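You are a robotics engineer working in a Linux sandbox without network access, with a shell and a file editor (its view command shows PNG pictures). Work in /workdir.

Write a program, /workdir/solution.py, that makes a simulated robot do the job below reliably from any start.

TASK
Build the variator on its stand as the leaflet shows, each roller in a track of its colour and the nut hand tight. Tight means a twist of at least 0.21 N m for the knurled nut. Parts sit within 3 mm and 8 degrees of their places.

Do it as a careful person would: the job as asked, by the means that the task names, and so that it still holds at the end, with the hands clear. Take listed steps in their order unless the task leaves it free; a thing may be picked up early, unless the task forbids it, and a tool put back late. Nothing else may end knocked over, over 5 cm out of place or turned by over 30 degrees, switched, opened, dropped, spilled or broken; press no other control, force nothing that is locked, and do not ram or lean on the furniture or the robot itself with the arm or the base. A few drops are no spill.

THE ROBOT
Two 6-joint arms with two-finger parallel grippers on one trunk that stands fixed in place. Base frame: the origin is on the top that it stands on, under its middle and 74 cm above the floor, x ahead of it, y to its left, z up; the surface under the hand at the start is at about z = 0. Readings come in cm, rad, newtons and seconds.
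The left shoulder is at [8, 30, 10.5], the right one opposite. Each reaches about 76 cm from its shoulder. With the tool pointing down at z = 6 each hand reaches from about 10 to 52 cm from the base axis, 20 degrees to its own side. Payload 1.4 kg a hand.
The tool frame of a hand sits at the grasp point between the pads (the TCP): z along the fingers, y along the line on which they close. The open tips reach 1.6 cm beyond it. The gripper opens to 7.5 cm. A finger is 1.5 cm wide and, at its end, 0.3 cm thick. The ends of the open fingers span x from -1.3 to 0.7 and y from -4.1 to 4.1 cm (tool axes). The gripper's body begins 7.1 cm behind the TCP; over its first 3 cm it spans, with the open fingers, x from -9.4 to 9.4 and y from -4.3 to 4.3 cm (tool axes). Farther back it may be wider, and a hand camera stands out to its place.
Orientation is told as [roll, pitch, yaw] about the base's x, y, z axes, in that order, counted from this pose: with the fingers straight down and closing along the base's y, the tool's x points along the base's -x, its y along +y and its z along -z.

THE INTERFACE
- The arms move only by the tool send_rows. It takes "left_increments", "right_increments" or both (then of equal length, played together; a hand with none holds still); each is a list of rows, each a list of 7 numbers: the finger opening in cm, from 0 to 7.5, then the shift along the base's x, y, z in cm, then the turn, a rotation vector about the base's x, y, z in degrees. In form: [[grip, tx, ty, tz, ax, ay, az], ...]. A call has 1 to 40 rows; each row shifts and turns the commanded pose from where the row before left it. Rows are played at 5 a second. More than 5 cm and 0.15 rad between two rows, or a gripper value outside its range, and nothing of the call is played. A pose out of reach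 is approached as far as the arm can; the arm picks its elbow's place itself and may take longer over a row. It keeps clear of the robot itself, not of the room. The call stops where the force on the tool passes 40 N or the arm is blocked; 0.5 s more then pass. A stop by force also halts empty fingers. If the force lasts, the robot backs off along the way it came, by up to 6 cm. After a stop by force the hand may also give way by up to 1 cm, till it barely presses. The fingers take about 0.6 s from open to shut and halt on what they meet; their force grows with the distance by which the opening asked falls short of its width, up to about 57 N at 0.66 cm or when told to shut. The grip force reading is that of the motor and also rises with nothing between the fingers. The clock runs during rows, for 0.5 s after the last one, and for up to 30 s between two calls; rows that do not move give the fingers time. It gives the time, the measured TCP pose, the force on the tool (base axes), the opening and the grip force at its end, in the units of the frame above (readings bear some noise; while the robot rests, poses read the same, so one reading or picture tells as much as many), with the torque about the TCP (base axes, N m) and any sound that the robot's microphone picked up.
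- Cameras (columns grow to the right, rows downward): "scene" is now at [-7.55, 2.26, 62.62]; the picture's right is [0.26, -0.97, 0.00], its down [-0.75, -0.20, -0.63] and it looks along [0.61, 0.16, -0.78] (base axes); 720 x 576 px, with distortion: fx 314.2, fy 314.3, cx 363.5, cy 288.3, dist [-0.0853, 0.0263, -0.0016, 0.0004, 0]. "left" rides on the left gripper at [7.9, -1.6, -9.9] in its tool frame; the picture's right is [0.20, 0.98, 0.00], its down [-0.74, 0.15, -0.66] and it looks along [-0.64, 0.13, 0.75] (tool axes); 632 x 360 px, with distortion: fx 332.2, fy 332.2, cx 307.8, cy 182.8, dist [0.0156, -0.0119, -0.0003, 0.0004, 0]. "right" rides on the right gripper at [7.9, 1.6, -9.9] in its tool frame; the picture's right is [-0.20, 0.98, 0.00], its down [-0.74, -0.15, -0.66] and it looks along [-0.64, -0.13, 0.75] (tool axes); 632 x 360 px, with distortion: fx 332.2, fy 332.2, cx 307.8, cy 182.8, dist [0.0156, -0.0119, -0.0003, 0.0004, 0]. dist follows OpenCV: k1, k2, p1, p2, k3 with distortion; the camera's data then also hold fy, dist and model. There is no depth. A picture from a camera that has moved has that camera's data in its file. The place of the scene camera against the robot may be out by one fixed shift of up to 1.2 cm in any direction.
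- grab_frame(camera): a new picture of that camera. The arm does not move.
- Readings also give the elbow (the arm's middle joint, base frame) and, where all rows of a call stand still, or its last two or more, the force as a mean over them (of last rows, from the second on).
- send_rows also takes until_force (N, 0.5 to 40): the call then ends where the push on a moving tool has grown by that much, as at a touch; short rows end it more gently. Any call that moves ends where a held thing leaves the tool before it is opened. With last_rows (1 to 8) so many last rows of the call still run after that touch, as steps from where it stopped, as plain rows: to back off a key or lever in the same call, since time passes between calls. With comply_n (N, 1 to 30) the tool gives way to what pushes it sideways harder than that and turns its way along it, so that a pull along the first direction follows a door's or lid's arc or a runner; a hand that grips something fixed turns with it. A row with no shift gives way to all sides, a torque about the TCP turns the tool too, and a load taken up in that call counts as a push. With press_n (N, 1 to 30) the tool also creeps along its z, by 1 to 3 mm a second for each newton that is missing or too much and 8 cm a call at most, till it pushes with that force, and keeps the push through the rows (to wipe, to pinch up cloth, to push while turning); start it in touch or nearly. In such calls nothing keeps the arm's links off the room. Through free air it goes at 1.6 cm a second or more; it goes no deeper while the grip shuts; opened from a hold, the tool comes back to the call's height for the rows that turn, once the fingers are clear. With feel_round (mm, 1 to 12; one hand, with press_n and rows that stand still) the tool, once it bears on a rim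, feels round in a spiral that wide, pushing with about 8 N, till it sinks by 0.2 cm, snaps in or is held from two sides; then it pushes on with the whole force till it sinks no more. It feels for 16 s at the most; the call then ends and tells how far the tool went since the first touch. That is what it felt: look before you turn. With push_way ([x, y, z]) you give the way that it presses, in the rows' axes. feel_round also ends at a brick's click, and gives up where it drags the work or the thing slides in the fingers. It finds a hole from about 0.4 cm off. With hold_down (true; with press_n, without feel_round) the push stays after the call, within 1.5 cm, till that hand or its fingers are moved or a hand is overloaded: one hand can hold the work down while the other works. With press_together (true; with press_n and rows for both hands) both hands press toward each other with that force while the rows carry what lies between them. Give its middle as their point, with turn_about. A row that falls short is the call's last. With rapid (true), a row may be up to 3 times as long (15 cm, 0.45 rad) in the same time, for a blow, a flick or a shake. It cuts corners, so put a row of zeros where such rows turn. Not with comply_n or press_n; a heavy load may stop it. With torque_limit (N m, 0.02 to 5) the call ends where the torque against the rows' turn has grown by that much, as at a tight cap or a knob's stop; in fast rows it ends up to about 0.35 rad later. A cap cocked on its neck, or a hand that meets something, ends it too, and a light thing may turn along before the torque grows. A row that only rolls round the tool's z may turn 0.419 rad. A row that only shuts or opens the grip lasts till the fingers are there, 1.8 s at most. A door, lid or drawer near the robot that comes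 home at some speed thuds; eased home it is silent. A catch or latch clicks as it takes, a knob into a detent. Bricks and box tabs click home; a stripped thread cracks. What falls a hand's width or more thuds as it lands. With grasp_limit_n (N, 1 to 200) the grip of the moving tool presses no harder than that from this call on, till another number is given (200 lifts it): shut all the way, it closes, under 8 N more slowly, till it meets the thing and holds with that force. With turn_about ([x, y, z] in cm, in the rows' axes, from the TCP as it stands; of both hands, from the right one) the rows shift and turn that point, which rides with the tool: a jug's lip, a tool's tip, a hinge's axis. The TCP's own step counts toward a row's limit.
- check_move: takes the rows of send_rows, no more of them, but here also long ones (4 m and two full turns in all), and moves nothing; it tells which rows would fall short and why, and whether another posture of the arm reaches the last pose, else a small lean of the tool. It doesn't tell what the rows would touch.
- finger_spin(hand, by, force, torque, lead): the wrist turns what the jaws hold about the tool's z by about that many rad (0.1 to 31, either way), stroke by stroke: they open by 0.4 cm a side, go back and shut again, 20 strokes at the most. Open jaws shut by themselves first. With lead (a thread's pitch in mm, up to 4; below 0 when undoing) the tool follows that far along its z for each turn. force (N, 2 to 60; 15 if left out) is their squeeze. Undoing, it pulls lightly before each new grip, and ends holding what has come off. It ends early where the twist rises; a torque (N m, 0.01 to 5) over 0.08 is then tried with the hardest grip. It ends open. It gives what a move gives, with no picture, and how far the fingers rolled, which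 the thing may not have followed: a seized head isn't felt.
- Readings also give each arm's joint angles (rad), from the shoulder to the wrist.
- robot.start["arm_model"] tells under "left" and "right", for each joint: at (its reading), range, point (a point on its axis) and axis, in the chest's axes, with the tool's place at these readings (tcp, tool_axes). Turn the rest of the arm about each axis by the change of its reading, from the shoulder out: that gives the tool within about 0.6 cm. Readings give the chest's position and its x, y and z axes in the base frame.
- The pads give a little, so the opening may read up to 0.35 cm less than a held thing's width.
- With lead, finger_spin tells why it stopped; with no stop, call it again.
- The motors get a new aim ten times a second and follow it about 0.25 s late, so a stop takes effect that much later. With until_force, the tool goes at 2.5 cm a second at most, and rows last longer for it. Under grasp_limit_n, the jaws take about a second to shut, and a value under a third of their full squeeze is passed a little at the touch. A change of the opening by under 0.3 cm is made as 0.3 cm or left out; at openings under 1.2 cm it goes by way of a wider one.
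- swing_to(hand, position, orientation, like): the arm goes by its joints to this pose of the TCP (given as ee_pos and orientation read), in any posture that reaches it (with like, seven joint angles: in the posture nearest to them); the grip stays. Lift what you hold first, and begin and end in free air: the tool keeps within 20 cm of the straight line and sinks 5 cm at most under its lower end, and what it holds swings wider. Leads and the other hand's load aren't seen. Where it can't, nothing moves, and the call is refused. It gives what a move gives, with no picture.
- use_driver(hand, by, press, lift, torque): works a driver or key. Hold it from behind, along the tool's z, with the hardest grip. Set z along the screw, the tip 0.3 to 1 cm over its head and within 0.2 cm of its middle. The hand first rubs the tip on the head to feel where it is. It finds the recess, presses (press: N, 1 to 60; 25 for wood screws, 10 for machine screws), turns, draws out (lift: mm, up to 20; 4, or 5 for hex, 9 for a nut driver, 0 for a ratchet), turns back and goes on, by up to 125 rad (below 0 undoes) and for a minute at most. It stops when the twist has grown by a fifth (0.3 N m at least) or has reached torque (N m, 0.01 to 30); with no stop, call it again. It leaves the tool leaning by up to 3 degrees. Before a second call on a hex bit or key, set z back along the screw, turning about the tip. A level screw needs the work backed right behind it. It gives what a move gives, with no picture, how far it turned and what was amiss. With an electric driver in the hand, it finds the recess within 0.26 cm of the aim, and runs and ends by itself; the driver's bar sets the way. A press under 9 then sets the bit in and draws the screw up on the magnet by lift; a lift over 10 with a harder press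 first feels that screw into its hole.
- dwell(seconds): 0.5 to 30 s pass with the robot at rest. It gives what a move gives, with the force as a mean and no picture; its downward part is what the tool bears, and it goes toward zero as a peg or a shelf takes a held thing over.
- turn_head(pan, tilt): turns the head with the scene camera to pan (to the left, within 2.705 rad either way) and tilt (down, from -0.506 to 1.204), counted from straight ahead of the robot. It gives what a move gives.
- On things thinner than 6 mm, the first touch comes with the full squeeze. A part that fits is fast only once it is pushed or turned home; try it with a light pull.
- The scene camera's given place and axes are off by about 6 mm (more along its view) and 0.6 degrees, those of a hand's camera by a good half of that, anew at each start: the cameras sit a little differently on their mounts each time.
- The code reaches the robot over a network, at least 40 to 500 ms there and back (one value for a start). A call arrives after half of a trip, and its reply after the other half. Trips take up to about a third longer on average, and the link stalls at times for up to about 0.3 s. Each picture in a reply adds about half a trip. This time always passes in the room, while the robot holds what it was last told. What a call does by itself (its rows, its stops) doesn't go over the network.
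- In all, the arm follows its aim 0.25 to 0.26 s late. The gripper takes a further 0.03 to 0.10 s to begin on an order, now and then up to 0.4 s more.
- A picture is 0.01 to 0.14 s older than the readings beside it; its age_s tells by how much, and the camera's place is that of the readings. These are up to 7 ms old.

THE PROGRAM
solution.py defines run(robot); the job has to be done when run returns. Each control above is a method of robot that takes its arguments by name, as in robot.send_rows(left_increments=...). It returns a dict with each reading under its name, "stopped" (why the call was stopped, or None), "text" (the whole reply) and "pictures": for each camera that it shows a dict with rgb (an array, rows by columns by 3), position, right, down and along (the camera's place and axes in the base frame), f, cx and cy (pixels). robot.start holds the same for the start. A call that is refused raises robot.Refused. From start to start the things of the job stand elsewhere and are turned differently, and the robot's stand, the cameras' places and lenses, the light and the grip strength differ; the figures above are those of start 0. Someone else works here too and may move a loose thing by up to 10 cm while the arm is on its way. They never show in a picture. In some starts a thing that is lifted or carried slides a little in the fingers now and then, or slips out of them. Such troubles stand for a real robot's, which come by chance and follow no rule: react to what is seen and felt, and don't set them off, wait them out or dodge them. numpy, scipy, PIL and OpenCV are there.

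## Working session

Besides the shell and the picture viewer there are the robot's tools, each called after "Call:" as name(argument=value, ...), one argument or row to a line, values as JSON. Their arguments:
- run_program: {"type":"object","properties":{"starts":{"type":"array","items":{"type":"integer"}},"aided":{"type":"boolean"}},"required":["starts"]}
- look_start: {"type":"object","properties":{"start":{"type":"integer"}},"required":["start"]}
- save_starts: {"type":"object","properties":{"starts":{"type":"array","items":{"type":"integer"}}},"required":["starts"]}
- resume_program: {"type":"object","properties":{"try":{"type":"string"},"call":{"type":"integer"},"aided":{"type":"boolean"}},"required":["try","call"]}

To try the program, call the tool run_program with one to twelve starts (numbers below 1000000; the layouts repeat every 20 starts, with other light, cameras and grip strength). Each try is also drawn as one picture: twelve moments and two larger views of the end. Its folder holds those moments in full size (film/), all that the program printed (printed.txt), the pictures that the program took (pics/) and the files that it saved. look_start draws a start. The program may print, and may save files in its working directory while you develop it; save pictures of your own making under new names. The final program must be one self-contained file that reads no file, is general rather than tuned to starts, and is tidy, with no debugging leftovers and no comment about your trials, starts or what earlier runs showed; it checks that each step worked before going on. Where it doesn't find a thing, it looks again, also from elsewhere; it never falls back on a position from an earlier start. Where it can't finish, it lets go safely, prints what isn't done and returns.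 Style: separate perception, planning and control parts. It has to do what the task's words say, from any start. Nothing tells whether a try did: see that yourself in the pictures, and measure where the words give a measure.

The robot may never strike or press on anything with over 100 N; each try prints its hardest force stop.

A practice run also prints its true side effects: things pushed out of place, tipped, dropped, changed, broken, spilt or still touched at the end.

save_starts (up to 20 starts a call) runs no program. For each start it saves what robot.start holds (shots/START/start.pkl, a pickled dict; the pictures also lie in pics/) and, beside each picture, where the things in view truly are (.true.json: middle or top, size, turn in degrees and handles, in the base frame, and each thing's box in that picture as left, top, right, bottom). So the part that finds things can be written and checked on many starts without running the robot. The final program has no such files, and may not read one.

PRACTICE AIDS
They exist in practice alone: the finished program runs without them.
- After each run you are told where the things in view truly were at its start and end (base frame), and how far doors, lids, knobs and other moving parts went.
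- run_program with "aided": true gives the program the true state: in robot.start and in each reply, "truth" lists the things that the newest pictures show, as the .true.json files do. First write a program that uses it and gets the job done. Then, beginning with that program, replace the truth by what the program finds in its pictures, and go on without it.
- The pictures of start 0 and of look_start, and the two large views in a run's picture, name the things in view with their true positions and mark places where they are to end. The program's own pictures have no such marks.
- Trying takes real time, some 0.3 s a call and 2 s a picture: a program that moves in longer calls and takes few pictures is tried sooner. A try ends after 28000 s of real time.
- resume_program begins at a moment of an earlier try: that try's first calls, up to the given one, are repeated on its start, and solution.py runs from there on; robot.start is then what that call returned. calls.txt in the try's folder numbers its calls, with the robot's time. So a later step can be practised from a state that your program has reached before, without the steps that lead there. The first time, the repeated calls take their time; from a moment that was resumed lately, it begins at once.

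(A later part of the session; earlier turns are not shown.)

```bash
cd /workdir/dev; cat src/j_job.py
```

```text
# ======================================================================================
# Control: handling the parts
# ======================================================================================

HOVER = 1.8  # the hand looks at a part from this far over its grip
NUDGES = 0.1 * np.array([(0, 0), (0, 0), (1, 0), (-1, 0), (0, 1), (0, -1), (2, 0), (-2, 0)])  # ahead and to the left
LIGHT_GRIP = 12  # N: enough to run the nut down
TIGHTEN, PROOF = 0.38, 0.25  # N m: the nut is tightened with the first and must not give under the second


class Handler:
    """Takes parts, sets them down and puts them in their seats."""

    def __init__(self, cell, lookout):
        self.cell, self.lookout = cell, lookout

    def take(self, arm, kind, pose, plan):
        """Grips the part that lies at `pose` and lifts it clear."""
        closing = (pose @ plan.grip)[:3, 1]
        up = unit(UP - closing[2] * closing)
        arm.order = plan.width + 1.4
        self.cell.go(arm, shift(HOVER * up) @ pose @ plan.grip)
        picture = self.cell.look(arm)
        fit = sight_again(picture, kind.shape, pose, spread(0.4, 0.12, 1.5, 4), 0.8)
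        note('  hover', fit.score, step_between(pose, fit.pose, kind.shape.middle) * DEG, show=(picture, [(kind.shape, fit.pose)]))  # DEBUG
        if fit.score < 0.3:
            raise Setback(f"the {kind.name} is not where it was")
        goal = fit.pose @ plan.grip
        arm.order = plan.width + 1.0
        arm.line(shift(up) @ goal)
        arm.settle(shift(up) @ goal, 0.1, 2)
        arm.line(goal, 0.3, free=False)
        note('  at grip', arm.miss(goal) * DEG)  # DEBUG
        arm.fingers(SHUT)
        arm.load = Load(kind, centred(inv(arm.pose) @ fit.pose, inv(plan.grip), kind.shape.middle), plan.width)
        note('  shut', arm.width, arm.miss(goal) * DEG)  # DEBUG
        if arm.holds():
            arm.line(shift(HOVER * up) @ goal, 0.5)
        if not arm.holds():
            raise Setback(f"the fingers missed the {kind.name}")
        self._sight_load(arm)

    def _sight_load(self, arm):
        """Looks how the part lies between the fingers; returns the picture."""
        picture, shape = self.cell.look(arm), arm.load.kind.shape
        arm.load.pose = sight_held(picture, shape, arm.load.pose)
        note('  held', show=(picture, [(shape, picture.tool @ arm.load.pose)]))  # DEBUG
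        picture.screens[shape] = picture.tool @ arm.load.pose
        return picture

    def _aim(self, arm, seat, reach):
        """Looks at the held part and at the assembly; returns the tool pose that seats the part."""
        self.lookout.register(self._sight_load(arm), reach)
        return self.cell.stand @ seat @ inv(arm.load.pose)

    def insert(self, arm, step, seat):
        """Lowers the held part into its seat, trying a little to each side if it catches."""
        cell, over = self.cell, shift(0, 0, step.entry + 0.35)
        cell.go(arm, cell.stand @ seat @ inv(arm.load.pose), over=True)
        goal = self._aim(arm, seat, 1.5)
        if cell.around().crowding(shift(0, 0, 0.1) @ goal, Gripper(arm.width)) == np.inf:
            raise Setback(f"the {step.kind.name} has slid too far in the fingers")
        cell.go(arm, over @ goal)
        for nudge in NUDGES:
            goal = self._aim(arm, seat, 0.4)
            goal = shift(apply(spin(heading(-goal[:3, 0])), np.r_[nudge, 0])) @ goal
            arm.settle(over @ goal, 0.04, 6)
            note('    settled', nudge, arm.miss(over @ goal) * DEG)  # DEBUG
            miss = arm.lower(goal)
            if miss[2] < step.slack and norm(miss[:2]) < 0.45:
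                return
            arm.line(over @ goal, 0.4)
        raise Setback(f"the {step.kind.name} does not go in")

    def set_down(self, arm, goal):
        """Puts the held part down at `goal` on the table."""
        tool = goal @ inv(arm.load.pose)
        self.cell.go(arm, shift(HOVER * UP) @ tool)
        arm.lower(tool, beyond=1.2)
        arm.let_go()

    def start_thread(self, arm, step, seat):
        """Sets the held nut on the shaft and turns it under a light push, till a pull shows that it has caught."""
        for _ in range(3):
            self.insert(arm, step, seat)
            start, nut, arm.load = shift(0, 0, -0.45) @ arm.pose, arm.load, None
            arm.twist([screwed(start, self.cell.stand, a) for a in np.linspace(0.1, FIRST_TURN, 10)], 0.2)
            turned = arm.pose
            arm.line(shift(0, 0, 1.2) @ turned, 0.3, free=False)
            note('  pull', arm.miss(turned) * DEG, arm.reply[arm.side + '_ft_force'])  # DEBUG
            if arm.miss(turned)[2] < 0.6:
                return
            arm.load = nut
        raise Setback("the nut does not catch the thread")

    def tighten(self, step):
        """Runs the nut down the thread with a light grip, then tightens it and tries it."""
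        cell, seat = self.cell, step.seats[0]
        side, stroke = plan_stroke(cell.models, cell.stand @ seat, step.entry, cell.around())
        arm, height = cell.arms[side], step.entry
        note('  stroke', side, len(stroke), np.degrees(np.arccos(-stroke[0][2, 2])))  # DEBUG
        stroke = inv(cell.stand) @ stroke
        arm.order = step.kind.width + 1.1
        cell.go(arm, shift(0, 0, height) @ cell.stand @ stroke[0])
        drops = [shift(0, 0, -drop) for drop in np.linspace(0, 0.15, len(stroke))]
        for count in range(int(12 * 2 * pi / (0.11 * len(stroke)))):
            if count % 4 == 0:
                height = self.lookout.nut_height(arm, seat, height)
            if self._stroke(arm, shift(0, 0, height) @ cell.stand @ drops @ stroke, LIGHT_GRIP, 0.15) is not None:
                break
        if self.lookout.nut_height(arm, seat, 0.1) > 0.3:
            raise Setback("the nut does not run down the thread")
        slow = [screwed(cell.stand @ stroke[0], cell.stand, a) for a in np.arange(38) * 0.012]
        for _ in range(8):
            if self._stroke(arm, slow, 200, TIGHTEN) is not None:
                gave = self._stroke(arm, slow, 200, PROOF)
                note('  proof', gave)  # DEBUG
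                if gave is not None and gave < radians(3):
                    arm.rise()
                    return
        raise Setback("the nut does not come tight")

    @staticmethod
    def _stroke(arm, poses, grip, torque):
        """Grips the nut, turns it through the poses, opens and goes back.

        Returns the angle at which the twist reached `torque`, or None if it did not.
        """
        opening, width = arm.order, KINDS["nut"].width
        arm.line(poses[0])
        arm.fingers(SHUT, grip)
        if abs(arm.width - width) > 0.5:
            raise Setback("the fingers missed the nut")
        start = arm.pose
        met = arm.twist(poses[1:], torque)
        angle = abs(step_between(start, arm.pose)[5])
        note('    stroke', met, np.degrees(angle), arm.miss(poses[-1])[:3], arm.reply[arm.side + '_torque'])  # DEBUG
        arm.fingers(opening)
        reached = np.argmin([norm(arm.miss(pose)[3:]) for pose in poses])
        arm.follow(poses[reached::-1], hold=0)
        return angle if met else None

    def free_hands(self):
        """Sets down what a hand still holds, and lifts the hands clear."""
        cell = self.cell
        for arm in cell.arms.values():
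            if arm.holds():
                arm.rise()
                load = arm.load
                plan = plan_setting_down(cell.models, load.kind, [(arm.side, inv(load.pose), load.width, 0.0)],
                                         cell.spots(load.kind), cell.around())
                if not plan:
                    raise Trouble(f"there is no room to set the {load.kind.name} down")
                self.set_down(arm, plan.goal)
            elif arm.order == SHUT:
                arm.let_go()


# ======================================================================================
# The job
# ======================================================================================

ATTEMPTS = 8


class Job:
    def __init__(self, robot):
        self.cell = Cell(robot)
        self.lookout = Lookout(self.cell)
        self.handler = Handler(self.cell, self.lookout)
        self.steps = []  # as far as their seats are known

    @property
    def wanted(self):
        """How many parts of each kind are still to be fitted."""
        fitted = {step.kind: len(step.filled) for step in self.steps}
        return {kind: (3 if kind.shape in (*ROLLERS, SLIDE) else 1) - fitted.get(kind, 0) for kind in KINDS.values()}

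    def update_assembly(self):
        pieces = [(step.kind.shape, pose) for step in self.steps for pose in step.filled.values()]
        self.cell.assembly = Assembly([(STAND, np.eye(4))] + pieces)

    def prepare(self):
        """Finds the stand and calibrates both arms on it."""
        todo = list(self.cell.arms.values())
        for _ in range(4):
            try:
                self.lookout.find_stand()
                while todo:
                    self.lookout.calibrate(todo[-1])
                    todo.pop()
                return
            except Setback as setback:
                print(f"Again: {setback}.")
        raise Trouble("the arms cannot be calibrated on the stand")

    def attempt(self, step, again):
        """One go at one part. Returns its pose in the stand's frame once it is seen in a seat."""
        cell, kind = self.cell, step.kind
        self.handler.free_hands()
        self.lookout.survey(self.wanted)
        pose = self.lookout.find(step, again)
        there = inv(cell.stand) @ pose
        if kind.shape is NUT and norm(there[:3, 3] - step.seats[0][:3, 3] - 0.5 * UP) < 0.9 and tilt_of(there) < 0.1:
            seat = step.seats[0]
        elif step.seat_of(there) is not None:
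            return there
        elif (seat := self.carry(step, pose)) is None:
            return None
        if kind.shape is NUT:
            self.handler.tighten(step)
        return self.lookout.confirm(step, seat)

    def carry(self, step, pose):
        """Brings the part from `pose` to a seat, which is returned, or else to a spot where it lies better."""
        cell, kind = self.cell, step.kind
        planner = Planner(cell.models, kind, [cell.stand @ seat for seat in step.seats], step.entry + 0.35,
                          cell.around(but=apply(pose, kind.shape.middle)))
        plan = planner.direct(pose) or planner.staged(pose, cell.spots(kind))
        if not plan:
            raise Setback(f"no hand can take the {kind.name} as it lies")
        arm = cell.arms[plan.side]
        note('plan', kind.name, plan.side, plan.seat, plan.cost, 'lean', np.degrees(np.arccos(-(np.array([pose, plan.goal]) @ plan.grip)[:, 2, 2].clip(-1, 1))), plan.goal[:3, 3], arm.model.solve(np.array([pose, plan.goal]) @ plan.grip)[0].ravel())  # DEBUG
        self.handler.take(arm, kind, pose, plan)
        if plan.seat is None:
            self.handler.set_down(arm, plan.goal)
            return None
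        put_in = self.handler.start_thread if kind.shape is NUT else self.handler.insert
        put_in(arm, step, step.seats[plan.seat])
        arm.let_go()
        return step.seats[plan.seat]

    def fit_one(self, step):
        again = False
        for _ in range(ATTEMPTS):
            try:
                pose = self.attempt(step, again)
            except Setback as setback:
                print(f"Again: {setback}.")
                note('SETBACK', setback)  # DEBUG
                pose, again = None, True
            if pose is not None:
                step.fill(pose)
                self.update_assembly()
                return
        raise Trouble(f"the {step.kind.name} could not be fitted")

    def recheck(self, step):
        """Looks at each fitted part of the step again; the place of one that is gone counts as empty."""
        for place in list(step.filled):
            pose = step.filled.pop(place)
            self.update_assembly()
            with suppress(Setback):
                if self.lookout.sight_seat(step.kind.shape, pose).score < 0.22:
                    print(f"Again: a {step.kind.name} has left its seat.")
                    continue
            step.filled[place] = pose
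        self.update_assembly()

    def complete(self, *steps):
        """Fits the parts of these steps and makes sure that fitting one has not unseated another."""
        self.steps += [step for step in steps if step not in self.steps]
        for _ in range(3):
            for step in steps:
                while step.seats:
                    self.fit_one(step)
            for step in steps:
                if len(step.places) > 1:
                    self.recheck(step)
            if not any(step.seats for step in steps):
                return
        raise Trouble("the parts do not stay in their seats")

    def run(self):
        self.prepare()
        bush, pulley = first_steps(heading(self.cell.stand[:3, 3] - self.cell.models["right"].base))
        self.complete(bush, pulley)
        red, blue, plate, slides, nut = later_steps(pulley.filled[0])
        self.complete(red, blue)
        self.complete(plate, slides)
        self.complete(slides, nut)

    def withdraw(self):
        """Empties the hands and takes them out of the way."""
        for _ in range(3):
            try:
                self.handler.free_hands()
                for arm in self.cell.arms.values():
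                    self.cell.park(arm)
                return
            except (Setback, Trouble) as reason:
                print(f"While withdrawing: {reason}.")


def run(robot):
    job = Job(robot)
    try:
        job.run()
        print("The variator is built.")
    except Trouble as trouble:
        missing = ", ".join(f"{count} x {kind.name}" for kind, count in job.wanted.items() if count)
        print(f"Not done: {trouble}. Still to be fitted: {missing}.")
    finally:
        job.withdraw()
```

```bash
cd /workdir/dev; cat src/c_fitting.py src/d_sighting.py src/e_survey.py
```

```text
# ======================================================================================
# Perception: fitting a shape to the edges in pictures
# ======================================================================================

WAYS = 8  # edge directions that the coarse search tells apart


class Picture:
    """An undistorted picture with its camera's pose and what stands in the way of the view."""

    def __init__(self, data):
        self.focal = np.array([data["f"], data.get("fy", data["f"])], float)
        self.centre = np.array([data["cx"], data["cy"]], float)
        lens = np.array([[self.focal[0], 0, self.centre[0]], [0, self.focal[1], self.centre[1]], [0, 0, 1]])
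        self.rgb = cv2.undistort(np.ascontiguousarray(data["rgb"]), lens, np.array(data.get("dist", [0] * 5), float))
        axes = Rotation.from_matrix(np.c_[data["right"], data["down"], data["along"]]).as_matrix()
        self.pose = pose_of(axes, data["position"])
        self.screens = {}  # the poses of the shapes that may hide a part
        log = np.log(cv2.GaussianBlur(self.rgb.astype(np.float32), (0, 0), 0.6) + 20)
        red, green, blue = cv2.split(log)
        channels = cv2.merge([log.mean(2), 2 * (red - green), 0.75 * (red + green) - 1.5 * blue])
        self.slopes = [cv2.Scharr(channels, -1, *way, scale=1 / 32) for way in ((1, 0), (0, 1))]
        self.colours = self._colours()

    def _colours(self):
        """The tint and lightness of each pixel, balanced on the green mat."""
        red, green, blue = cv2.split(np.log(cv2.GaussianBlur(self.rgb.astype(np.float32), (0, 0), 0.6) + 8))
        colours = cv2.merge([red - green, (red + green) / 2 - blue, (red + green + blue) / 3])
        mat = colours[(colours[..., 0] < -0.13) & (np.abs(colours[..., 1]) < 0.25) & (colours[..., 2] > 3.3)]
        if len(mat) < 1500:
            return colours - np.float32([0, 0, np.percentile(colours[..., 2], 70) - 0.4])
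        return colours - np.float32(np.median(mat, 0) - [*MAT.tint, 0])

    def project(self, points):
        local = apply(inv(self.pose), points)
        return local[..., :2] / np.maximum(local[..., 2:], 0.1) * self.focal + self.centre

    def shows(self, pixels, border=3):
        size = np.array(self.rgb.shape[1::-1])
        return ((pixels >= border) & (pixels < size - 1 - border)).all(-1)

    def on_level(self, pixels, height):
        """Where the rays through the pixels meet the level plane at this height."""
        flat = (np.asarray(pixels) - self.centre) / self.focal
        rays = np.concatenate([flat, np.ones_like(flat[..., :1])], -1) @ self.pose[:3, :3].T
        return self.pose[:3, 3] + rays * (height - self.pose[2, 3]) / np.minimum(rays[..., 2:], -1e-3)

    def sample(self, image, pixels):
        pixels = np.asarray(pixels, np.float32)
        return cv2.remap(image, pixels[..., 0], pixels[..., 1], cv2.INTER_LINEAR)

    @staticmethod
    def _contrast(slopes, normals):
        across = ((slopes[0] * normals[..., :1] + slopes[1] * normals[..., 1:]) ** 2).sum(-1)
        strength = np.sqrt(across) * (across / ((slopes[0] ** 2 + slopes[1] ** 2).sum(-1) + 1e-9)) ** 2
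        return strength / (strength + 0.04)

    def contrast(self, pixels, normals):
        """From 0 to 1: how clear an edge with this normal is at these pixels."""
        return self._contrast([self.sample(s, pixels) for s in self.slopes], normals)

    def contrast_maps(self, slack):
        """For each edge direction, the best contrast within `slack` pixels, less what is usual there."""
        disc = cv2.getStructuringElement(cv2.MORPH_ELLIPSE, (2 * slack + 1,) * 2)
        maps = [cv2.dilate(self._contrast(self.slopes, np.float32([np.cos(a), np.sin(a)])), disc)
                for a in angles(WAYS, pi)]
        return np.array([m - 0.5 * cv2.GaussianBlur(m, (0, 0), 4 * slack + 2) for m in maps])

    def in_sight(self, points, screens=None):
        """The indices of the points that are in the picture and not hidden."""
        keep = np.flatnonzero(self.shows(self.project(points)))
        for screen, place in (self.screens if screens is None else screens).items():
            keep = keep[~screen.hides(apply(inv(place), points[keep]), apply(inv(place), self.pose[:3, 3]))]
        return keep

    def colours_of(self, shape, pose):
        """The colours that lie within the shape's outline, glare apart."""
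        points = apply(pose, shape.flesh)
        keep = self.in_sight(points, {screen: place for screen, place in self.screens.items() if screen is not shape})
        columns, rows = self.project(points[keep]).round().astype(int).T
        return self.colours[rows, columns][self.rgb[rows, columns].max(1, initial=0) < 250]

    def edges_of(self, shape, pose):
        """The shape's edge points that are in sight, with their pixels and normals."""
        edges = shape.outline(apply(inv(pose), self.pose[:3, 3]))
        points = apply(pose, edges[:, :3])
        pixels = self.project(points)
        ways = self.project(apply(pose, edges[:, :3] + 0.01 * edges[:, 3:])) - pixels
        keep = self.in_sight(points, {} if isinstance(shape, Gripper) else {**self.screens, shape: pose})
        normals = np.c_[-ways[:, 1], ways[:, 0]] / (norm(ways, axis=1)[:, None] + 1e-12)
        return points[keep], pixels[keep], normals[keep]

    def match(self, pixels, normals, window):
        """The distance to the likeliest edge along each normal, and that edge's contrast."""
        offsets = np.arange(-window, window + 0.01, 0.2)
        profile = self.contrast(pixels[:, None] + offsets[:, None] * normals[:, None], normals[:, None])
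        peaks = np.zeros_like(profile)
        peaks[:, 1:-1] = (profile[:, 1:-1] >= profile[:, :-2]) & (profile[:, 1:-1] > profile[:, 2:])
        best = (profile * peaks * np.exp(-(offsets / window) ** 2)).argmax(1)
        return offsets[best], (profile * peaks)[np.arange(len(best)), best]


@dataclass
class Fit:
    pose: np.ndarray
    score: float


def spread(across, height, tilt, yaw, axes=np.eye(3)):
    """Weights for a step away from an expected pose, given how far it may be off (cm, degrees)."""
    return spread_by_axis([across, across, height], [tilt, tilt, yaw], axes)


def spread_by_axis(shifts, turns, axes):
    root = np.diag(1 / np.r_[shifts, radians(turns)]) @ np.kron(np.eye(2), axes.T)
    return root.T @ root


def support(pictures, shape, pose):
    """From 0 to 1: how well the pictures bear out the shape at this pose."""
    total, count = 0.0, 8
    for picture in pictures:
        _, pixels, normals = picture.edges_of(shape, pose)
        if len(pixels):
            distance, contrast = picture.match(pixels, normals, 2)
            total, count = total + (contrast * np.exp(-(distance / 1.3) ** 2)).sum(), count + len(pixels)
    return total / count * (colour_match(pictures, shape, pose) if isinstance(shape, Shape) else 1)


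def colour_match(pictures, shape, pose):
    """From 0.3 to 1: how far the pictures have the shape's colour within its outline."""
    colours = np.vstack([picture.colours_of(shape, pose) for picture in pictures])
    return min(1.0, 0.3 + 1.4 * (shape.colour.likeness(colours, shade=0.6).sum() + 1) / (len(colours) + 2))


def refine(pictures, shape, pose, weights, expected=None, windows=(4, 3, 2, 2)):
    """Moves the shape till its edges lie on those of the pictures; `weights` tie it to `expected`."""
    expected = pose if expected is None else expected
    middle = shape.middle
    for window in windows:
        rows = []
        for picture in pictures:
            points, pixels, normals = picture.edges_of(shape, pose)
            if len(points):
                local = apply(inv(picture.pose), points)
                slope = normals * picture.focal / local[:, 2:]
                slope = np.c_[slope, -(slope * local[:, :2]).sum(1) / local[:, 2]] @ picture.pose[:3, :3].T
                rows.append(np.c_[slope, np.cross(points - apply(pose, middle), slope),
                                  np.c_[picture.match(pixels, normals, window)]])
        if not rows:
            return Fit(pose, 0.0)
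        rows = np.vstack(rows)
        jacobian, distance, contrast = rows[:, :6], rows[:, 6], rows[:, 7]
        pull, step = weights @ step_between(pose, expected, middle), np.zeros(6)
        for _ in range(5):
            trust = contrast / (1 + ((distance - jacobian @ step) * 4 / window) ** 2)
            step = np.linalg.solve(jacobian.T * trust @ jacobian + weights, jacobian.T @ (trust * distance) + pull)
        pose = moved(pose, step, middle)
    return Fit(pose, support(pictures, shape, pose))


def search(pictures, shape, guesses, shifts, step, weights, keep=6):
    """Tries each guess at each shift (`step` cm apart), refines the best and returns them, best first."""
    picture = pictures[-1]
    scale = picture.focal[0] / norm(guesses[0][:3, 3] - picture.pose[:3, 3])
    slack = max(1, round(0.5 * step * scale))
    maps = picture.contrast_maps(slack)
    maps[:, [0, -1]] = maps[:, :, [0, -1]] = 0
    last = np.array(picture.rgb.shape[1::-1]) - 1
    focal, centre = np.float32(picture.focal), np.float32(picture.centre + 0.5)
    local_shifts = np.float32(shifts @ picture.pose[:3, :3])
    found = []
    for guess in guesses:
        points, _, normals = picture.edges_of(shape, guess)
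        if len(points) < 8:
            continue
        every = len(points) // 160 + 1
        local = np.float32(apply(inv(picture.pose), points[::every])) + local_shifts[:, None]
        u, v = (np.clip(local[..., k] / local[..., 2] * focal[k] + centre[k], 0, last[k]).astype(np.int32)
                for k in (0, 1))
        way = np.round(heading(normals[::every].T) / pi * WAYS).astype(int) % WAYS
        scores = maps[way, v, u].sum(1) / (len(way) + 8)
        found.append(Fit(shift(shifts[scores.argmax()]) @ guess, scores.max()))
    found.sort(key=lambda fit: -fit.score)
    windows = (2 * slack + 2, slack + 2, 3, 2, 2)
    fits = [refine(pictures, shape, fit.pose, weights, windows=windows) for fit in found[:keep]]
    return sorted(fits, key=lambda fit: -fit.score) or [Fit(guesses[0], 0.0)]


# ======================================================================================
# Perception: what the hand cameras show
# ======================================================================================

def sight_fingers(pictures, mount):
    """The camera's true pose in the tool frame, from the outlines of the fingers."""
    for picture in pictures:
        picture.pose = mount
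    shifts = np.vstack([grid(1.0, 0.1, mount[:3, :2].T) + depth * mount[:3, 2] for depth in np.arange(-1.5, 1.6, 0.3)])
    fit = search(pictures, pictures[-1].gripper, [np.eye(4)], shifts, 0.1, spread(0.4, 0.4, 0.2, 0.2))[0]
    return inv(fit.pose) @ mount


def sight_stand(picture, expected, reach):
    """The bare stand in one picture, whose own pose may be off by up to `reach`."""
    guesses = [expected @ t for t in LEVEL + tilted([4], 6)]
    shifts = np.vstack([grid(reach, reach / 8) + height * UP for height in np.linspace(-reach, reach, 5) * 0.7])
    return search([picture], STAND, guesses, shifts, reach / 8, spread(3, 3, 6, 1), keep=4)[0]


def sight_again(picture, shape, expected, weights, reach=0.5, yaws=(0,)):
    """A thing that should be within `reach` of where it was seen before."""
    step = max(0.1, reach / 30)
    found = search([picture], shape, [expected @ spin(a) for a in yaws], grid(reach, step), step, weights, keep=2)[0]
    return max(found, refine([picture], shape, expected, weights), key=lambda fit: fit.score)


def sight_assembly(picture, assembly, stand, reach, yaws=(0,)):
    """The assembly, which stands level on the mat near `stand`."""
    level = shift(*stand[:2, 3], 0) @ spin(heading(stand[:3, 0]))
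    return sight_again(picture, assembly, level, spread(0.4, 0.2, 0.4, 3), reach, yaws)


def upright(kind, pose):
    """Of the poses that look the same, the one with z most nearly up."""
    if kind.shape in ROLLERS:
        return pose @ turn(0, np.arctan2(pose[2, 0], pose[2, 2]), 0)
    if kind.shape is BUSH and pose[2, 2] < 0:
        return pose @ shift(BUSH.middle) @ turn(pi, 0, 0) @ shift(-BUSH.middle)
    return pose


def sight_loose(picture, kind, place, reach, ray=None):
    """Fits, the best first, of a part that lies anyhow with its middle near `place`, or near `ray` through there."""
    shape = kind.shape
    ways = kind.attitudes + (COCKED if shape in ROLLERS and place[2] > 3.5 else [])
    guesses = [shift(place) @ attitude @ shift(-shape.middle) for attitude in ways]
    step = 0.3 if shape.radius > 3 else 0.15
    shifts = grid(reach, step)
    if ray is not None:
        shifts = np.vstack([shifts + depth * ray for depth in np.arange(-2.4, 2.5, 0.4)])
    return search([picture], shape, guesses, shifts, step, spread(1.5, 0.8, 6, 15), keep=10)


def sight_twice(first, second, kind, fits):
    """The part of which `first` gave these fits: where the two lines of sight meet, lying as suits both pictures."""
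    shape, pictures = kind.shape, (first, second)
    place = apply(fits[0].pose, shape.middle)
    others = sight_loose(second, kind, place, 0.6, unit(place - first.pose[:3, 3]))
    places = [place, apply(others[0].pose, shape.middle)]
    pairs = [[sight_again(picture, shape, shift(at) @ pose_of(fit.pose[:3, :3]) @ shift(-shape.middle),
                          spread(0.4, 0.4, 3, 4), 0.4) for picture, at in zip(pictures, places)]
             for fit in fits[:3] + others[:3]]
    pair = max(pairs, key=lambda pair: pair[0].score + pair[1].score)
    places = [apply(fit.pose, shape.middle) for fit in pair]
    rays = [unit(at - picture.pose[:3, 3]) for picture, at in zip(pictures, places)]
    trusts = [np.eye(3) - 0.93 * np.outer(ray, ray) for ray in rays]
    place = np.linalg.solve(sum(trusts), sum(trust @ at for trust, at in zip(trusts, places)))
    half = step_between(pair[0].pose, pair[1].pose, shape.middle)[3:] / 2
    pose = upright(kind, moved(pair[0].pose, np.r_[place - places[0], half], shape.middle))
    flat = levelled(pose, shape.middle)
    if norm(step_between(pose, flat)[3:]) * shape.radius < 0.13:
        pose = flat
    apart = abs(unit(np.cross(*rays)) @ (places[1] - places[0]))
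    return Fit(pose, np.sqrt(pair[0].score * pair[1].score) * (apart < 0.9))


def sight_held(picture, shape, grip):
    """The pose in the tool frame of the part between the fingers; it may have slid or swung.

    A part that is partly behind the shaft cannot be placed, and is taken to be where it was.
    """
    tool = picture.tool
    expected, axes = tool @ grip, tool[:3, :3]
    points = apply(expected, shape.flesh)
    if len(picture.in_sight(points)) < 0.93 * len(picture.in_sight(points, {picture.gripper: tool})):
        return grip
    weights = spread_by_axis([0.2, 0.03, 0.15], [0.7, 5, 1], axes)
    stayed = refine([picture], shape, expected, weights)
    pads = apply(inv(grip), FINGERTIP - [0, 0, 0.4])
    swings = [0] if shape in ROLLERS else radians(range(-32, 33, 8))
    guesses = [moved(expected, np.r_[0, 0, 0, swing * axes[:, 1]], pads) for swing in swings]
    slid = search([picture], shape, guesses, grid(1.0, 0.1, axes.T[[0, 2]]), 0.1, weights, keep=4)[0]
    fit = slid if slid.score > 1.2 * stayed.score + 0.02 else stayed
    note('    held fits', stayed.score, slid.score, step_between(grip, inv(tool) @ stayed.pose, shape.middle) * DEG, step_between(grip, inv(tool) @ slid.pose, shape.middle) * DEG)  # DEBUG
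    return inv(tool) @ fit.pose


def centred(held, planned, middle):
    """Where a part that lay at `held` in the tool frame ends up once the fingers have shut on it."""
    step = step_between(planned, held, middle)
    return moved(planned, step * [1, 0, 1, 0, 1, 0], middle)


# ======================================================================================
# Perception: the table from afar
# ======================================================================================

BOARD_TOP = 0.9
BENCH = 56  # the things of this job lie no farther than this to either side of the stand
ARMS_SHADOW = (16, 27)  # nearer than this x and beyond this y, the scene picture shows the parked arms
FEET = 9  # and nearer than this x their feet


@dataclass(eq=False)
class Lead:
    """A patch in a picture that may be a loose part; `place` would be its middle."""
    kind: Kind
    place: np.ndarray

    @property
    def cloud(self):
        return self.kind.shape.cloud[::3] - self.kind.shape.middle + self.place


def disc(radius):
    return cv2.getStructuringElement(cv2.MORPH_ELLIPSE, (2 * round(radius * TopView.SCALE) + 1,) * 2)


def ring(radius):
    return disc(radius) - cv2.erode(disc(radius), None, borderValue=0)


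def mean_over(image, mask):
    return cv2.filter2D(image, -1, mask / mask.sum())


class TopView:
    """A picture laid flat on a level plane, as if taken from straight above."""

    SCALE = 5  # pixels to the cm

    def __init__(self, picture, ground=BOARD_TOP, uprights=None):
        """The scene picture shows the `uprights` itself; for one from a hand they are given."""
        x, y = np.mgrid[1:62:1 / self.SCALE, -62:66:1 / self.SCALE]
        self.picture, self.ground = picture, ground
        self.points = np.dstack([x, y, 0 * x + ground])
        self.pixels = picture.project(self.points)
        self.seen = picture.shows(self.pixels)
        self.colours = picture.sample(picture.colours, self.pixels)
        self.uprights = self._uprights() if uprights is None else uprights
        robot = (x < FEET) | (x < ARMS_SHADOW[0]) & (np.abs(y) > ARMS_SHADOW[1])
        self.ignored = (self.uprights > 0) | robot & (uprights is None)

    def likeness(self, colour):
        return np.float32(colour.likeness(self.colours) * self.seen)

    def _uprights(self):
        """The leaflets and walls: large pale regions that reach the back of the table, and all behind them."""
        x, y = self.points[..., 0], self.points[..., 1]
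        pale = (self.likeness(WHITE) > 0.3) | (self.likeness(STEEL) > 0.3) & (y < -45)
        pale = cv2.morphologyEx(np.uint8(pale & (x > 22)), cv2.MORPH_OPEN, disc(0.8))
        count, labels, stats, _ = cv2.connectedComponentsWithStats(pale)
        reach = stats[:, cv2.CC_STAT_TOP] + stats[:, cv2.CC_STAT_HEIGHT]
        large = stats[:, cv2.CC_STAT_AREA] > 30 * self.SCALE ** 2
        chosen = large & (reach > 0.9 * len(pale)) & (np.arange(count) > 0)
        return np.maximum.accumulate(np.uint8(chosen[labels]))

    def wall(self):
        """The y of the wall on the right, or of this view's rim if it shows none."""
        x, y = self.points[:, 0, 0], self.points[0, :, 1]
        return np.median(np.where((self.uprights[(x > 24) & (x < 40)] > 0) & (y < -40), y, y.min()).max(1))

    def fences(self):
        """Points on the leaflets and walls, which rise from the rims of their regions and lean back."""
        rim = self.points[cv2.dilate(self.uprights, disc(0.2)) > self.uprights][::6]
        return np.vstack([rim + [0.2 * z - 0.3, 0, z] for z in np.arange(0, 26, 2.0)])

    def patches(self, colour, radius, height, count):
        """The places, at this height, of the round patches of this colour, the clearest first."""
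        likeness = self.likeness(colour)
        inside = mean_over(likeness, disc(radius))
        if radius < 2:
            around = ring(2 * radius + 0.2)
            strength = inside - 0.4 * cv2.dilate(inside, around) - 1.2 * mean_over(inside, around)
        else:
            strength = inside - mean_over(likeness, ring(1.4 * radius))
        strength[self.ignored | (strength < cv2.dilate(strength, disc(max(radius, 1.2))))] = 0
        peaks = np.argwhere(strength > 0.05)
        peaks = peaks[np.argsort(-strength[tuple(peaks.T)])][:count]
        return [self.picture.on_level(self.pixels[i, j], height) for i, j in peaks]

    def stand(self):
        """The stand's pose, or None."""
        fits = [search([self.picture], STAND, [shift(*place[:2], 0)], grid(3, 0.25), 0.25,
                       spread(3, 0.01, 0.01, 1))[0] for place in self.patches(SLATE, 7.2, 2.0, 3)]
        best = max(fits, key=lambda fit: fit.score, default=Fit(None, 0.0))
        return shift(*best.pose[:2, 3], 0) if best.score > 0.25 else None

    def leads(self, kind, stand):
        """Where parts of this kind may lie, the likeliest first."""
        shape = kind.shape
        radius = 0.92 * norm(shape.cloud[:, :2], axis=1).max() if shape.radius > 1.5 else 0.9
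        found = self.patches(shape.colour, radius, self.ground + shape.half_height, 30)
        return [Lead(kind, place) for place in found
                if abs(place[1] - stand[1, 3]) < BENCH and len(self.picture.in_sight(place[None]))]

    def free_spots(self, radius):
        """Places with plain mat or plain board for `radius` all round them."""
        light = cv2.GaussianBlur(self.colours[..., 2], (0, 0), 1)
        plain = cv2.morphologyEx(light, cv2.MORPH_GRADIENT, disc(0.4)) < 0.22
        plain &= ~self.ignored
        spots = []
        for colour, height in ((MAT, 0.0), (WOOD, BOARD_TOP)):
            free = cv2.erode(np.uint8(plain & (self.likeness(colour) > 0.3)), disc(radius)) > 0
            spots += [np.r_[point[:2], height] for point in self.points[::10, ::10][free[::10, ::10]]]
        return spots
```

```bash
cd /workdir/dev; cat src/g_planning.py
```

```text
# ======================================================================================
# Planning: viewpoints and routes
# ======================================================================================

SHUT, OPEN = 0.0, 7.5
CRUISE = 10.4  # the hand and what it carries pass over the shaft at this height
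WIDE_BERTH = 2.5  # where it is free to, the hand keeps this far off the robot itself
INWARD, OUTWARD = np.array([(0, -1, 0.7, 0, 0, 0), (0, 0, -1, 0, 0, 0)])  # two ways for the joints to lift the hand
BOWS = [size * way for size in (0, 0.03, 0.06, 0.1, 0.16, 0.24, 0.35) for way in (INWARD, OUTWARD)][1:]
POSTS = np.vstack([arc(radius, z, 1.5)[:, :3] + [x, y, 0]  # the head's post and the arms' feet
                   for x, y, radius, top in ((-2.5, 0, 3, 40), (6, 30, 6, 14), (6, -30, 6, 14))
                   for z in range(0, top, 2)])


def clearance(pose, gripper, points):
    near = apply(inv(pose), points)
    return gripper.clearance(near[norm(near + 7 * UP, axis=1) < 17])


@dataclass
class Surroundings:
    """Points on what the hand must keep clear of: known exactly, or only roughly from afar."""
    exact: np.ndarray
    rough: np.ndarray

    def gap(self, pose, gripper):
        return min(clearance(pose, gripper, self.exact), clearance(pose, gripper, self.rough))

    def crowding(self, pose, gripper):
        """What it costs that things are near the hand at this pose; infinite if it does not fit there."""
        gap = clearance(shift(0, 0, 0.25) @ pose, gripper, self.exact)
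        if gap < 0.05:
            return np.inf
        return 2 * max(0.0, 0.8 - gap) + 0.6 * max(0.0, 2 - clearance(pose, gripper, self.rough)) ** 2


def lowest(poses, opening, load=None):
    """The height of the lowest point of the hand and its load at each pose."""
    points = Gripper(opening).corners
    if load:
        points = np.vstack([points, apply(load.pose, np.vstack([load.kind.shape.cloud, np.zeros(3)]))])
    poses = np.reshape(poses, (-1, 4, 4))
    return (poses[:, 2, :3] @ points.T).min(1) + poses[:, 2, 3]


def viewpoint(model, target, sight, around, height=CRUISE - 0.6, roll=0.0, lean=0.1, sway=0.0):
    """A tool pose above `height` that has `target` at `sight` in the tool frame, or as nearly so as can be."""
    way = shift(target) @ spin(heading(target - model.base)) @ turn(sway, 0, 0)
    leans = lean + radians([*range(0, 46, 5), -6, -11, -16, -21])
    poses = np.array([way @ turn(0, -angle, 0) @ spin(roll) @ DOWN @ shift(-np.array(at) - back * UP)
                      for at, angle, back in product((sight, (0.5, 0, 8)), leans, range(8))])
    gripper = Gripper(OPEN)
    for pose in poses[(model.solve(poses, margin=WIDE_BERTH)[1] > ROOM) & (lowest(poses, OPEN) > height)]:
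        if around.gap(pose, gripper) > 1.2:
            return pose
    return None


def climb(model, joints, opening, load):
    """Joint rows that lift the hand and its load to the cruising height.

    The hand leans outward where the wrist needs it and, once it has risen, moves out if it is near the robot.
    """
    pose = model.true_poses(joints)[0]
    outward = unit((pose[:3, 3] - model.base) * [1, 1, 0])
    rows, step = [joints], np.zeros(6)
    while (missing := CRUISE - lowest(model.true_poses(rows[-1]), opening, load)[0]) > 0.2 and step[2] < 25:
        steps = [step + np.r_[out * outward + min(missing, 1.6) * UP, lean * np.cross(outward, UP)]
                 for out in ((0, 0.8, 1.6) if step[2] else (0,)) for lean in radians(np.arange(0, 12, 1.5))]
        found, room = model.solve([moved(pose, step, FINGERTIP) for step in steps], rows[-1],
                                  margin=min(0.3 + 0.5 * step[2], WIDE_BERTH))
        best = np.minimum(room, ROOM).argmax()
        rows.append(found[best])
        step = steps[best]
    return rows


def sweep(model, start, end, bow=BOWS[0]):
    """Joint rows from `start` to `end`, eased at both ends and short enough to be played."""
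    count = 3 if bow.any() else 1
    while True:
        ease = np.linspace(0, 1, count + 1)[:, None]
        ease = ease - 0.08 * np.sin(2 * pi * ease)
        rows = start + (end - start) * ease + bow * np.sin(pi * ease)
        poses = model.read_poses(rows)
        steps = np.array([step_between(a, b) for a, b in zip(poses, poses[1:])])
        excess = max(norm(steps[:, :3], axis=1).max() / 3.5, norm(steps[:, 3:], axis=1).max() / 0.125)
        if excess <= 1:
            return list(rows[1:])
        count = max(count + 1, int(count * excess))


def route(model, start, end, opening, load, around):
    """Joint rows from `start` straight up, over everything, and straight down to `end`."""
    up, down = (climb(model, joints, opening, load) for joints in (start, end))
    gripper, overs = Gripper(opening), []
    for bow in BOWS:
        over = sweep(model, up[-1], down[-1], bow)
        rows = np.array([up[-1]] + over)
        poses, room = model.true_poses(rows), model.room(rows, WIDE_BERTH)
        gaps = [around.gap(pose, gripper) for pose in poses]
        short = max(CRUISE - 0.35 - lowest(poses, opening, load).min(), min(2, gaps[0], gaps[-1]) - 0.4 - min(gaps),
                    15 * (min(ROOM, room[0], room[-1]) - room.min()) - 0.2)
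        overs.append((short, over))
        if short <= 0:
            break

    def rows_through(stops):
        return [row for a, b in zip(stops, stops[1:]) for row in sweep(model, a, b)]
    return rows_through(up) + min(overs, key=lambda over: over[0])[1] + rows_through(down[::-1])


# ======================================================================================
# Planning: grips, and where to take the part with them
# ======================================================================================

LEANS = radians([-10, 0, 8, 15, 22, 29, 36])  # of a hand that brings a part to its seat
NUT_LEANS = radians([0, 8, 15, 22])
WIDE_LEANS = radians(np.linspace(-33, 37, 29))  # as far as the gripper can lean over the table
TIPS_BACK = radians(31)  # a part that is let go with less tilt than this settles upright
FIRST_TURN = 1.0  # the nut is turned this far onto its thread before the fingers first open


@dataclass
class Load:
    """A part between the fingers, with its pose in the tool frame."""
    kind: Kind
    pose: np.ndarray
    width: float


@dataclass
class Transfer:
    """One hand takes a part with the tool at `grip` (in the part's frame) and brings it to `goal`."""
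    side: str
    grip: np.ndarray
    width: float
    goal: np.ndarray
    cost: float
    seat: int = None  # which of the seats the goal is; None for a spot on the table


def holding(tip, way, lean):
    """The tool pose with its fingertips at `tip`, heading `way` and leaning about the closing line."""
    return shift(tip) @ spin(way) @ turn(0, -lean, 0) @ DOWN @ shift(-FINGERTIP)


LEANING = np.array([holding(np.zeros(3), 0, lean) for lean in WIDE_LEANS])


def upright_grips(kind, leans):
    """Tool poses on the upright part, in its frame, and what each costs."""
    ways = list(product(kind.headings, leans))
    poses = [holding((kind.floor + 0.57 * abs(np.sin(lean))) * UP, way, lean) for way, lean in ways]
    return np.array(poses), np.array([((lean - 0.25) / 0.45) ** 2 for _, lean in ways])


def righting_grips(kind, pose):
    """Tool poses in the frame of a part that has fallen over, each with the width that the fingers meet."""
    x, y, z = pose[:3, :3].T
    if kind.shape is SLIDE:
        lines = [(heading(line), width) for line, width in ((x, 1.2), (y, kind.width)) if abs(line[2]) < 0.45]
    elif kind.shape in ROLLERS:
        lines = [(a, np.ptp(apply(spin(-a) @ pose, kind.shape.cloud)[:, 0])) for a in heading(y) + angles(6, pi)]
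    else:
        lines = [(heading(z) + pi / 2, kind.width)]
    pinch, ground = apply(pose, kind.shape.middle + 0.2 * UP), apply(pose, kind.shape.cloud)[:, 2].min()
    grips = []
    for (line, width), side, lean in product(lines, (-1, 1), WIDE_LEANS[::2]):
        tool = holding(pinch, line + side * pi / 2, lean)
        depth = min((lowest(tool, width)[0] - ground - 0.15) / np.cos(lean), 0.45)
        grips.append((inv(pose) @ tool @ shift(0, 0, depth), width))
    return grips


def strain(model, poses, rise):
    """What it costs to take each pose and to go `rise` straight up from it; infinite if out of reach."""
    shape = np.shape(poses)[:-2]
    joints, room = model.solve(poses)
    room = np.minimum(room, model.solve(shift(0, 0, rise) @ np.reshape(poses, (-1, 4, 4)))[1])
    cost = 0.06 / np.maximum(room, ROOM) + 0.25 * joints[:, 5] ** 2 + 2 * (joints[:, 4] - pi / 2) ** 2
    return np.where(room > ROOM, cost, np.inf).reshape(shape)


def taking_cost(model, kind, pose, grips):
    """What it costs to take the part at `pose` with each grip; infinite if the hand would meet the table."""
    tools = pose @ grips
    ground = apply(pose, kind.shape.cloud)[:, 2].min()
    clear = (-tools[:, 2, 2] > np.cos(radians(41))) & (lowest(tools, kind.width) > ground + 0.05)
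    return np.where(clear, strain(model, tools, 1.8), np.inf)


def cheapest(costs, extra):
    """The index and cost of the cheapest entry once the slow `extra(*index)`, never below 0, is added."""
    best, least = None, np.inf
    for flat in np.argsort(costs, axis=None):
        index = np.unravel_index(flat, costs.shape)
        if costs[index] >= least:
            break
        if (cost := costs[index] + extra(*index)) < least:
            best, least = index, cost
    return best, least


def resting(shape, pose, spot):
    """The part, turned as in `pose`, with its middle over the spot and touching it."""
    return shift(spot - [*apply(pose, shape.middle)[:2], apply(pose, shape.cloud)[:, 2].min()]) @ pose


def setting_down(kind, grip):
    """The part's attitude, as upright as this grip allows over the table, and the tilt that is left."""
    poses = LEANING @ inv(grip)
    heights = poses[:, 2, :3]  # of the part's axes; rollers and the bush look the same in more than one attitude
    if kind.shape in ROLLERS:
        tilts = np.arcsin(np.abs(heights[:, 1]).clip(0, 1))
    else:
        tilts = np.arccos((np.abs(heights[:, 2]) if kind.shape is BUSH else heights[:, 2]).clip(-1, 1))
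    best = ((tilts / 0.2) ** 2 + (WIDE_LEANS / 0.8) ** 2).argmin()
    return poses[best], tilts[best]


def spread_out(spots, stand, count=10):
    """A few of the spots, those near the stand first, and none near another."""
    chosen = []
    for spot in sorted(spots, key=lambda spot: norm(spot - stand[:3, 3])):
        if len(chosen) < count and all(norm(spot - other) > 7 for other in chosen):
            chosen.append(spot)
    return chosen


def plan_setting_down(models, kind, grips, spots, around, onward=lambda pose: 0.0):
    """The best transfer to a spot, of `grips` (side, grip, width, cost); `onward` is the cost from where it rests."""
    plans = []
    for side, grip, width, cost in grips:
        attitude, tilt = setting_down(kind, grip)
        cost += (tilt / 0.3) ** 2 if tilt < TIPS_BACK else 8 + 3 * tilt
        goals = np.array([resting(kind.shape, spin(a) @ attitude, spot) for spot in spots for a in angles(12)])
        costs = cost + strain(models[side], goals @ grip, 1.8)
        plans += [Transfer(side, grip, width, goal, cost) for goal, cost in zip(goals, costs) if cost < np.inf]

    def extra(i):
        plan = plans[i]
        cost = around.crowding(plan.goal @ plan.grip, Gripper(plan.width + 0.5))
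        return cost if cost == np.inf else cost + onward(levelled(upright(kind, plan.goal), kind.shape.middle))
    index, _ = cheapest(np.array([plan.cost for plan in plans]), extra)
    return index and plans[index[0]]


def plan_stroke(models, nut, rise, around):
    """The arm and the tool poses of the longest clockwise stroke that can be given to the nut, seated at `nut`."""
    kind, gripper, strokes = KINDS["nut"], Gripper(KINDS["nut"].width + 1.0), []
    for (side, model), lean in product(models.items(), NUT_LEANS):
        tip = apply(nut, (kind.floor + 0.57 * np.sin(lean)) * UP)
        ways = heading(nut[:3, 3] - model.base) - np.arange(-2, 2, 0.11)
        poses = np.array([holding(tip, way, lean) for way in ways])
        clear = [clearance(pose, gripper, around.rough) > 1.5 for pose in poses]
        able = np.isfinite(strain(model, poses, rise)) & clear
        for run in np.split(np.arange(len(ways)), np.flatnonzero(np.diff(able)) + 1):
            spare = max(len(run) - 25, 0) // 2
            if able[run[0]] and len(run) > 6:
                strokes.append((min(len(run), 25) - 12 * lean, side, poses[run[spare:len(run) - spare]]))
    if not strokes:
        raise Trouble("no hand can turn the nut")
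    return max(strokes, key=lambda stroke: stroke[0])[1:]


def screwed(pose, nut, angle):
    """The pose turned clockwise about the nut's axis."""
    return nut @ spin(-angle) @ inv(nut) @ pose


class Planner:
    """Finds how to bring a part to one of its `seats`, which it enters from `rise` above."""

    def __init__(self, models, kind, seats, rise, around):
        self.models, self.kind, self.seats, self.around = models, kind, np.array(seats), around
        self.endings = {side: self._endings(model, rise) for side, model in models.items()}
        self.onward_costs = {}

    def _endings(self, model, rise):
        """The grips that this arm can bring to a seat, each with the best seat and its cost."""
        grips, costs = upright_grips(self.kind, NUT_LEANS[:3] if self.kind.shape is NUT else LEANS)
        table = costs[:, None] + strain(model, self.seats[None] @ grips[:, None], rise)
        if self.kind.shape is NUT:
            table += strain(model, self.seats[None] @ spin(-FIRST_TURN) @ grips[:, None], 0)
        gripper = Gripper(self.kind.width + 0.3)
        best = [cheapest(row, lambda seat: self.around.crowding(self.seats[seat] @ grip, gripper))
                for grip, row in zip(grips, table)]
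        return [(grip, index[0], cost) for grip, (index, cost) in zip(grips, best) if index]

    def direct(self, pose):
        """The best transfer from `pose` straight to a seat, or None."""
        plans, gripper = [], Gripper(self.kind.width + 1.0)
        for side, endings in self.endings.items():
            if endings:
                grips, seats, costs = map(np.array, zip(*endings))
                index, cost = cheapest(costs + taking_cost(self.models[side], self.kind, pose, grips),
                                       lambda i: self.around.crowding(pose @ grips[i], gripper))
                if index:
                    plans.append(Transfer(side, grips[index], self.kind.width, self.seats[seats[index]], cost,
                                          seats[index]))
        return min(plans, key=lambda plan: plan.cost, default=None)

    def staged(self, pose, spots):
        """The best transfer from `pose` to a spot where the part stands upright and can be seated from, or None."""
        kind = self.kind
        if tilt_of(pose) < TIPS_BACK:
            grips = [(grip, kind.width, cost) for grip, cost in zip(*upright_grips(kind, WIDE_LEANS[1::3]))]
        else:
            grips = [(grip, width, 0.0) for grip, width in righting_grips(kind, pose)]
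        takes = []
        for side, model in self.models.items():
            efforts = taking_cost(model, kind, pose, np.reshape([grip[0] for grip in grips], (-1, 4, 4)))
            takes += [(side, grip, width, cost / 3 + effort + self.around.crowding(pose @ grip, Gripper(width + 1.0)))
                      for (grip, width, cost), effort in zip(grips, efforts) if effort < np.inf]
        takes.sort(key=lambda take: take[3] + 10 * setting_down(kind, take[1])[1])
        return plan_setting_down(self.models, kind, takes[:8], spots, self.around, self._onward)

    def _onward(self, rest):
        """What the next transfer would cost, from where the part is left at `rest`."""
        kind, standing = self.kind, tilt_of(rest) < TIPS_BACK
        alike = standing and len(kind.headings) > 2
        key = (*np.round(rest[:2, 3] / 3), *np.round(rest[:3, :3].ravel() * (0 if alike else 4)))
        if key not in self.onward_costs:
            if standing:
                cost = getattr(self.direct(rest), "cost", np.inf)
            else:
                grips = np.array([grip for grip, _ in righting_grips(kind, rest)])
                tilts = np.array([setting_down(kind, grip)[1] for grip in grips])
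                costs = np.min([taking_cost(model, kind, rest, grips) for model in self.models.values()], 0)
                cost = (costs + np.where(tilts < TIPS_BACK, 0, 10 + 5 * tilts)).min()
            self.onward_costs[key] = 0.4 * min(cost, 50)
        return self.onward_costs[key]


# ======================================================================================
# Planning: the steps of the leaflet
# ======================================================================================

@dataclass(eq=False)
class Step:
    """Parts of one kind go to their places, each of which is a list of equally good seats in the stand's frame."""
    kind: Kind
    places: list
    entry: float  # the height over its seat at which the part first meets something
    slack: float  # from this height it slides home by itself
    twist: float = radians(6)  # how far it may end turned about the upright
    filled: dict = field(default_factory=dict)  # the pose of the part in each place that has one

    @property
    def seats(self):
        """The seats of the places that are still empty."""
        return [seat for index, place in enumerate(self.places) if index not in self.filled for seat in place]

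    def seat_of(self, pose):
        """The seat that a part with this pose in the stand's frame sits in, or None."""
        shape = self.kind.shape
        for seat in self.seats:
            off = step_between(seat, upright(self.kind, pose), shape.middle)
            turned = 0 if shape in (BUSH, NUT) else abs(off[5])
            if norm(off[:3]) < 0.35 and norm(off[3:5]) < min(0.28 / shape.radius, 0.15) and turned < self.twist:
                return seat
        return None

    def fill(self, pose):
        """Counts the part with this pose in the stand's frame as fitted."""
        seat = self.seat_of(pose)
        place = next(index for index, place in enumerate(self.places) if any(other is seat for other in place))
        self.filled[place] = seat @ spin(heading((inv(seat) @ pose)[:3, 0]))


ON_COLLAR = shift(0, 0, 3.0)
IN_TRACK = shift(2.9, 0, 2.22)  # this and the next two are in the pulley's frame
ON_BUSH = shift(0, 0, 2.6)
ON_RIB = shift(4.15, 0, 3.6)
ON_PLATE = shift(0, 0, 8.25)


def first_steps(way):
    """The bush, and the pulley with one of its ribs along `way`."""
    return [Step(KINDS["bush"], [[ON_COLLAR @ spin(a) for a in angles(12)]], 6.25, 4.0),
            Step(KINDS["pulley"], [[ON_COLLAR @ spin(way + a) for a in angles(6)]], 4.0, 1.5, pi / 6)]


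def later_steps(pulley):
    """What goes into and onto the pulley."""
    def tracks(first):
        return [[pulley @ spin(first + a) @ IN_TRACK @ spin(b) for b in angles(2)] for a in angles(3)]
    return [Step(KINDS["red roller"], tracks(-pi / 6), 1.0, 0.4),
            Step(KINDS["blue roller"], tracks(pi / 6), 1.0, 0.4),
            Step(KINDS["ramp plate"], [[pulley @ spin(a) @ ON_BUSH for a in angles(3)]], 2.25, 0.7, radians(1.0)),
            Step(KINDS["slide piece"], [[pulley @ spin(a) @ ON_RIB] for a in angles(3)], 1.3, 0.25),
            Step(KINDS["nut"], [[ON_PLATE @ spin(a) for a in angles(12)]], 1.05, 1.0)]
```

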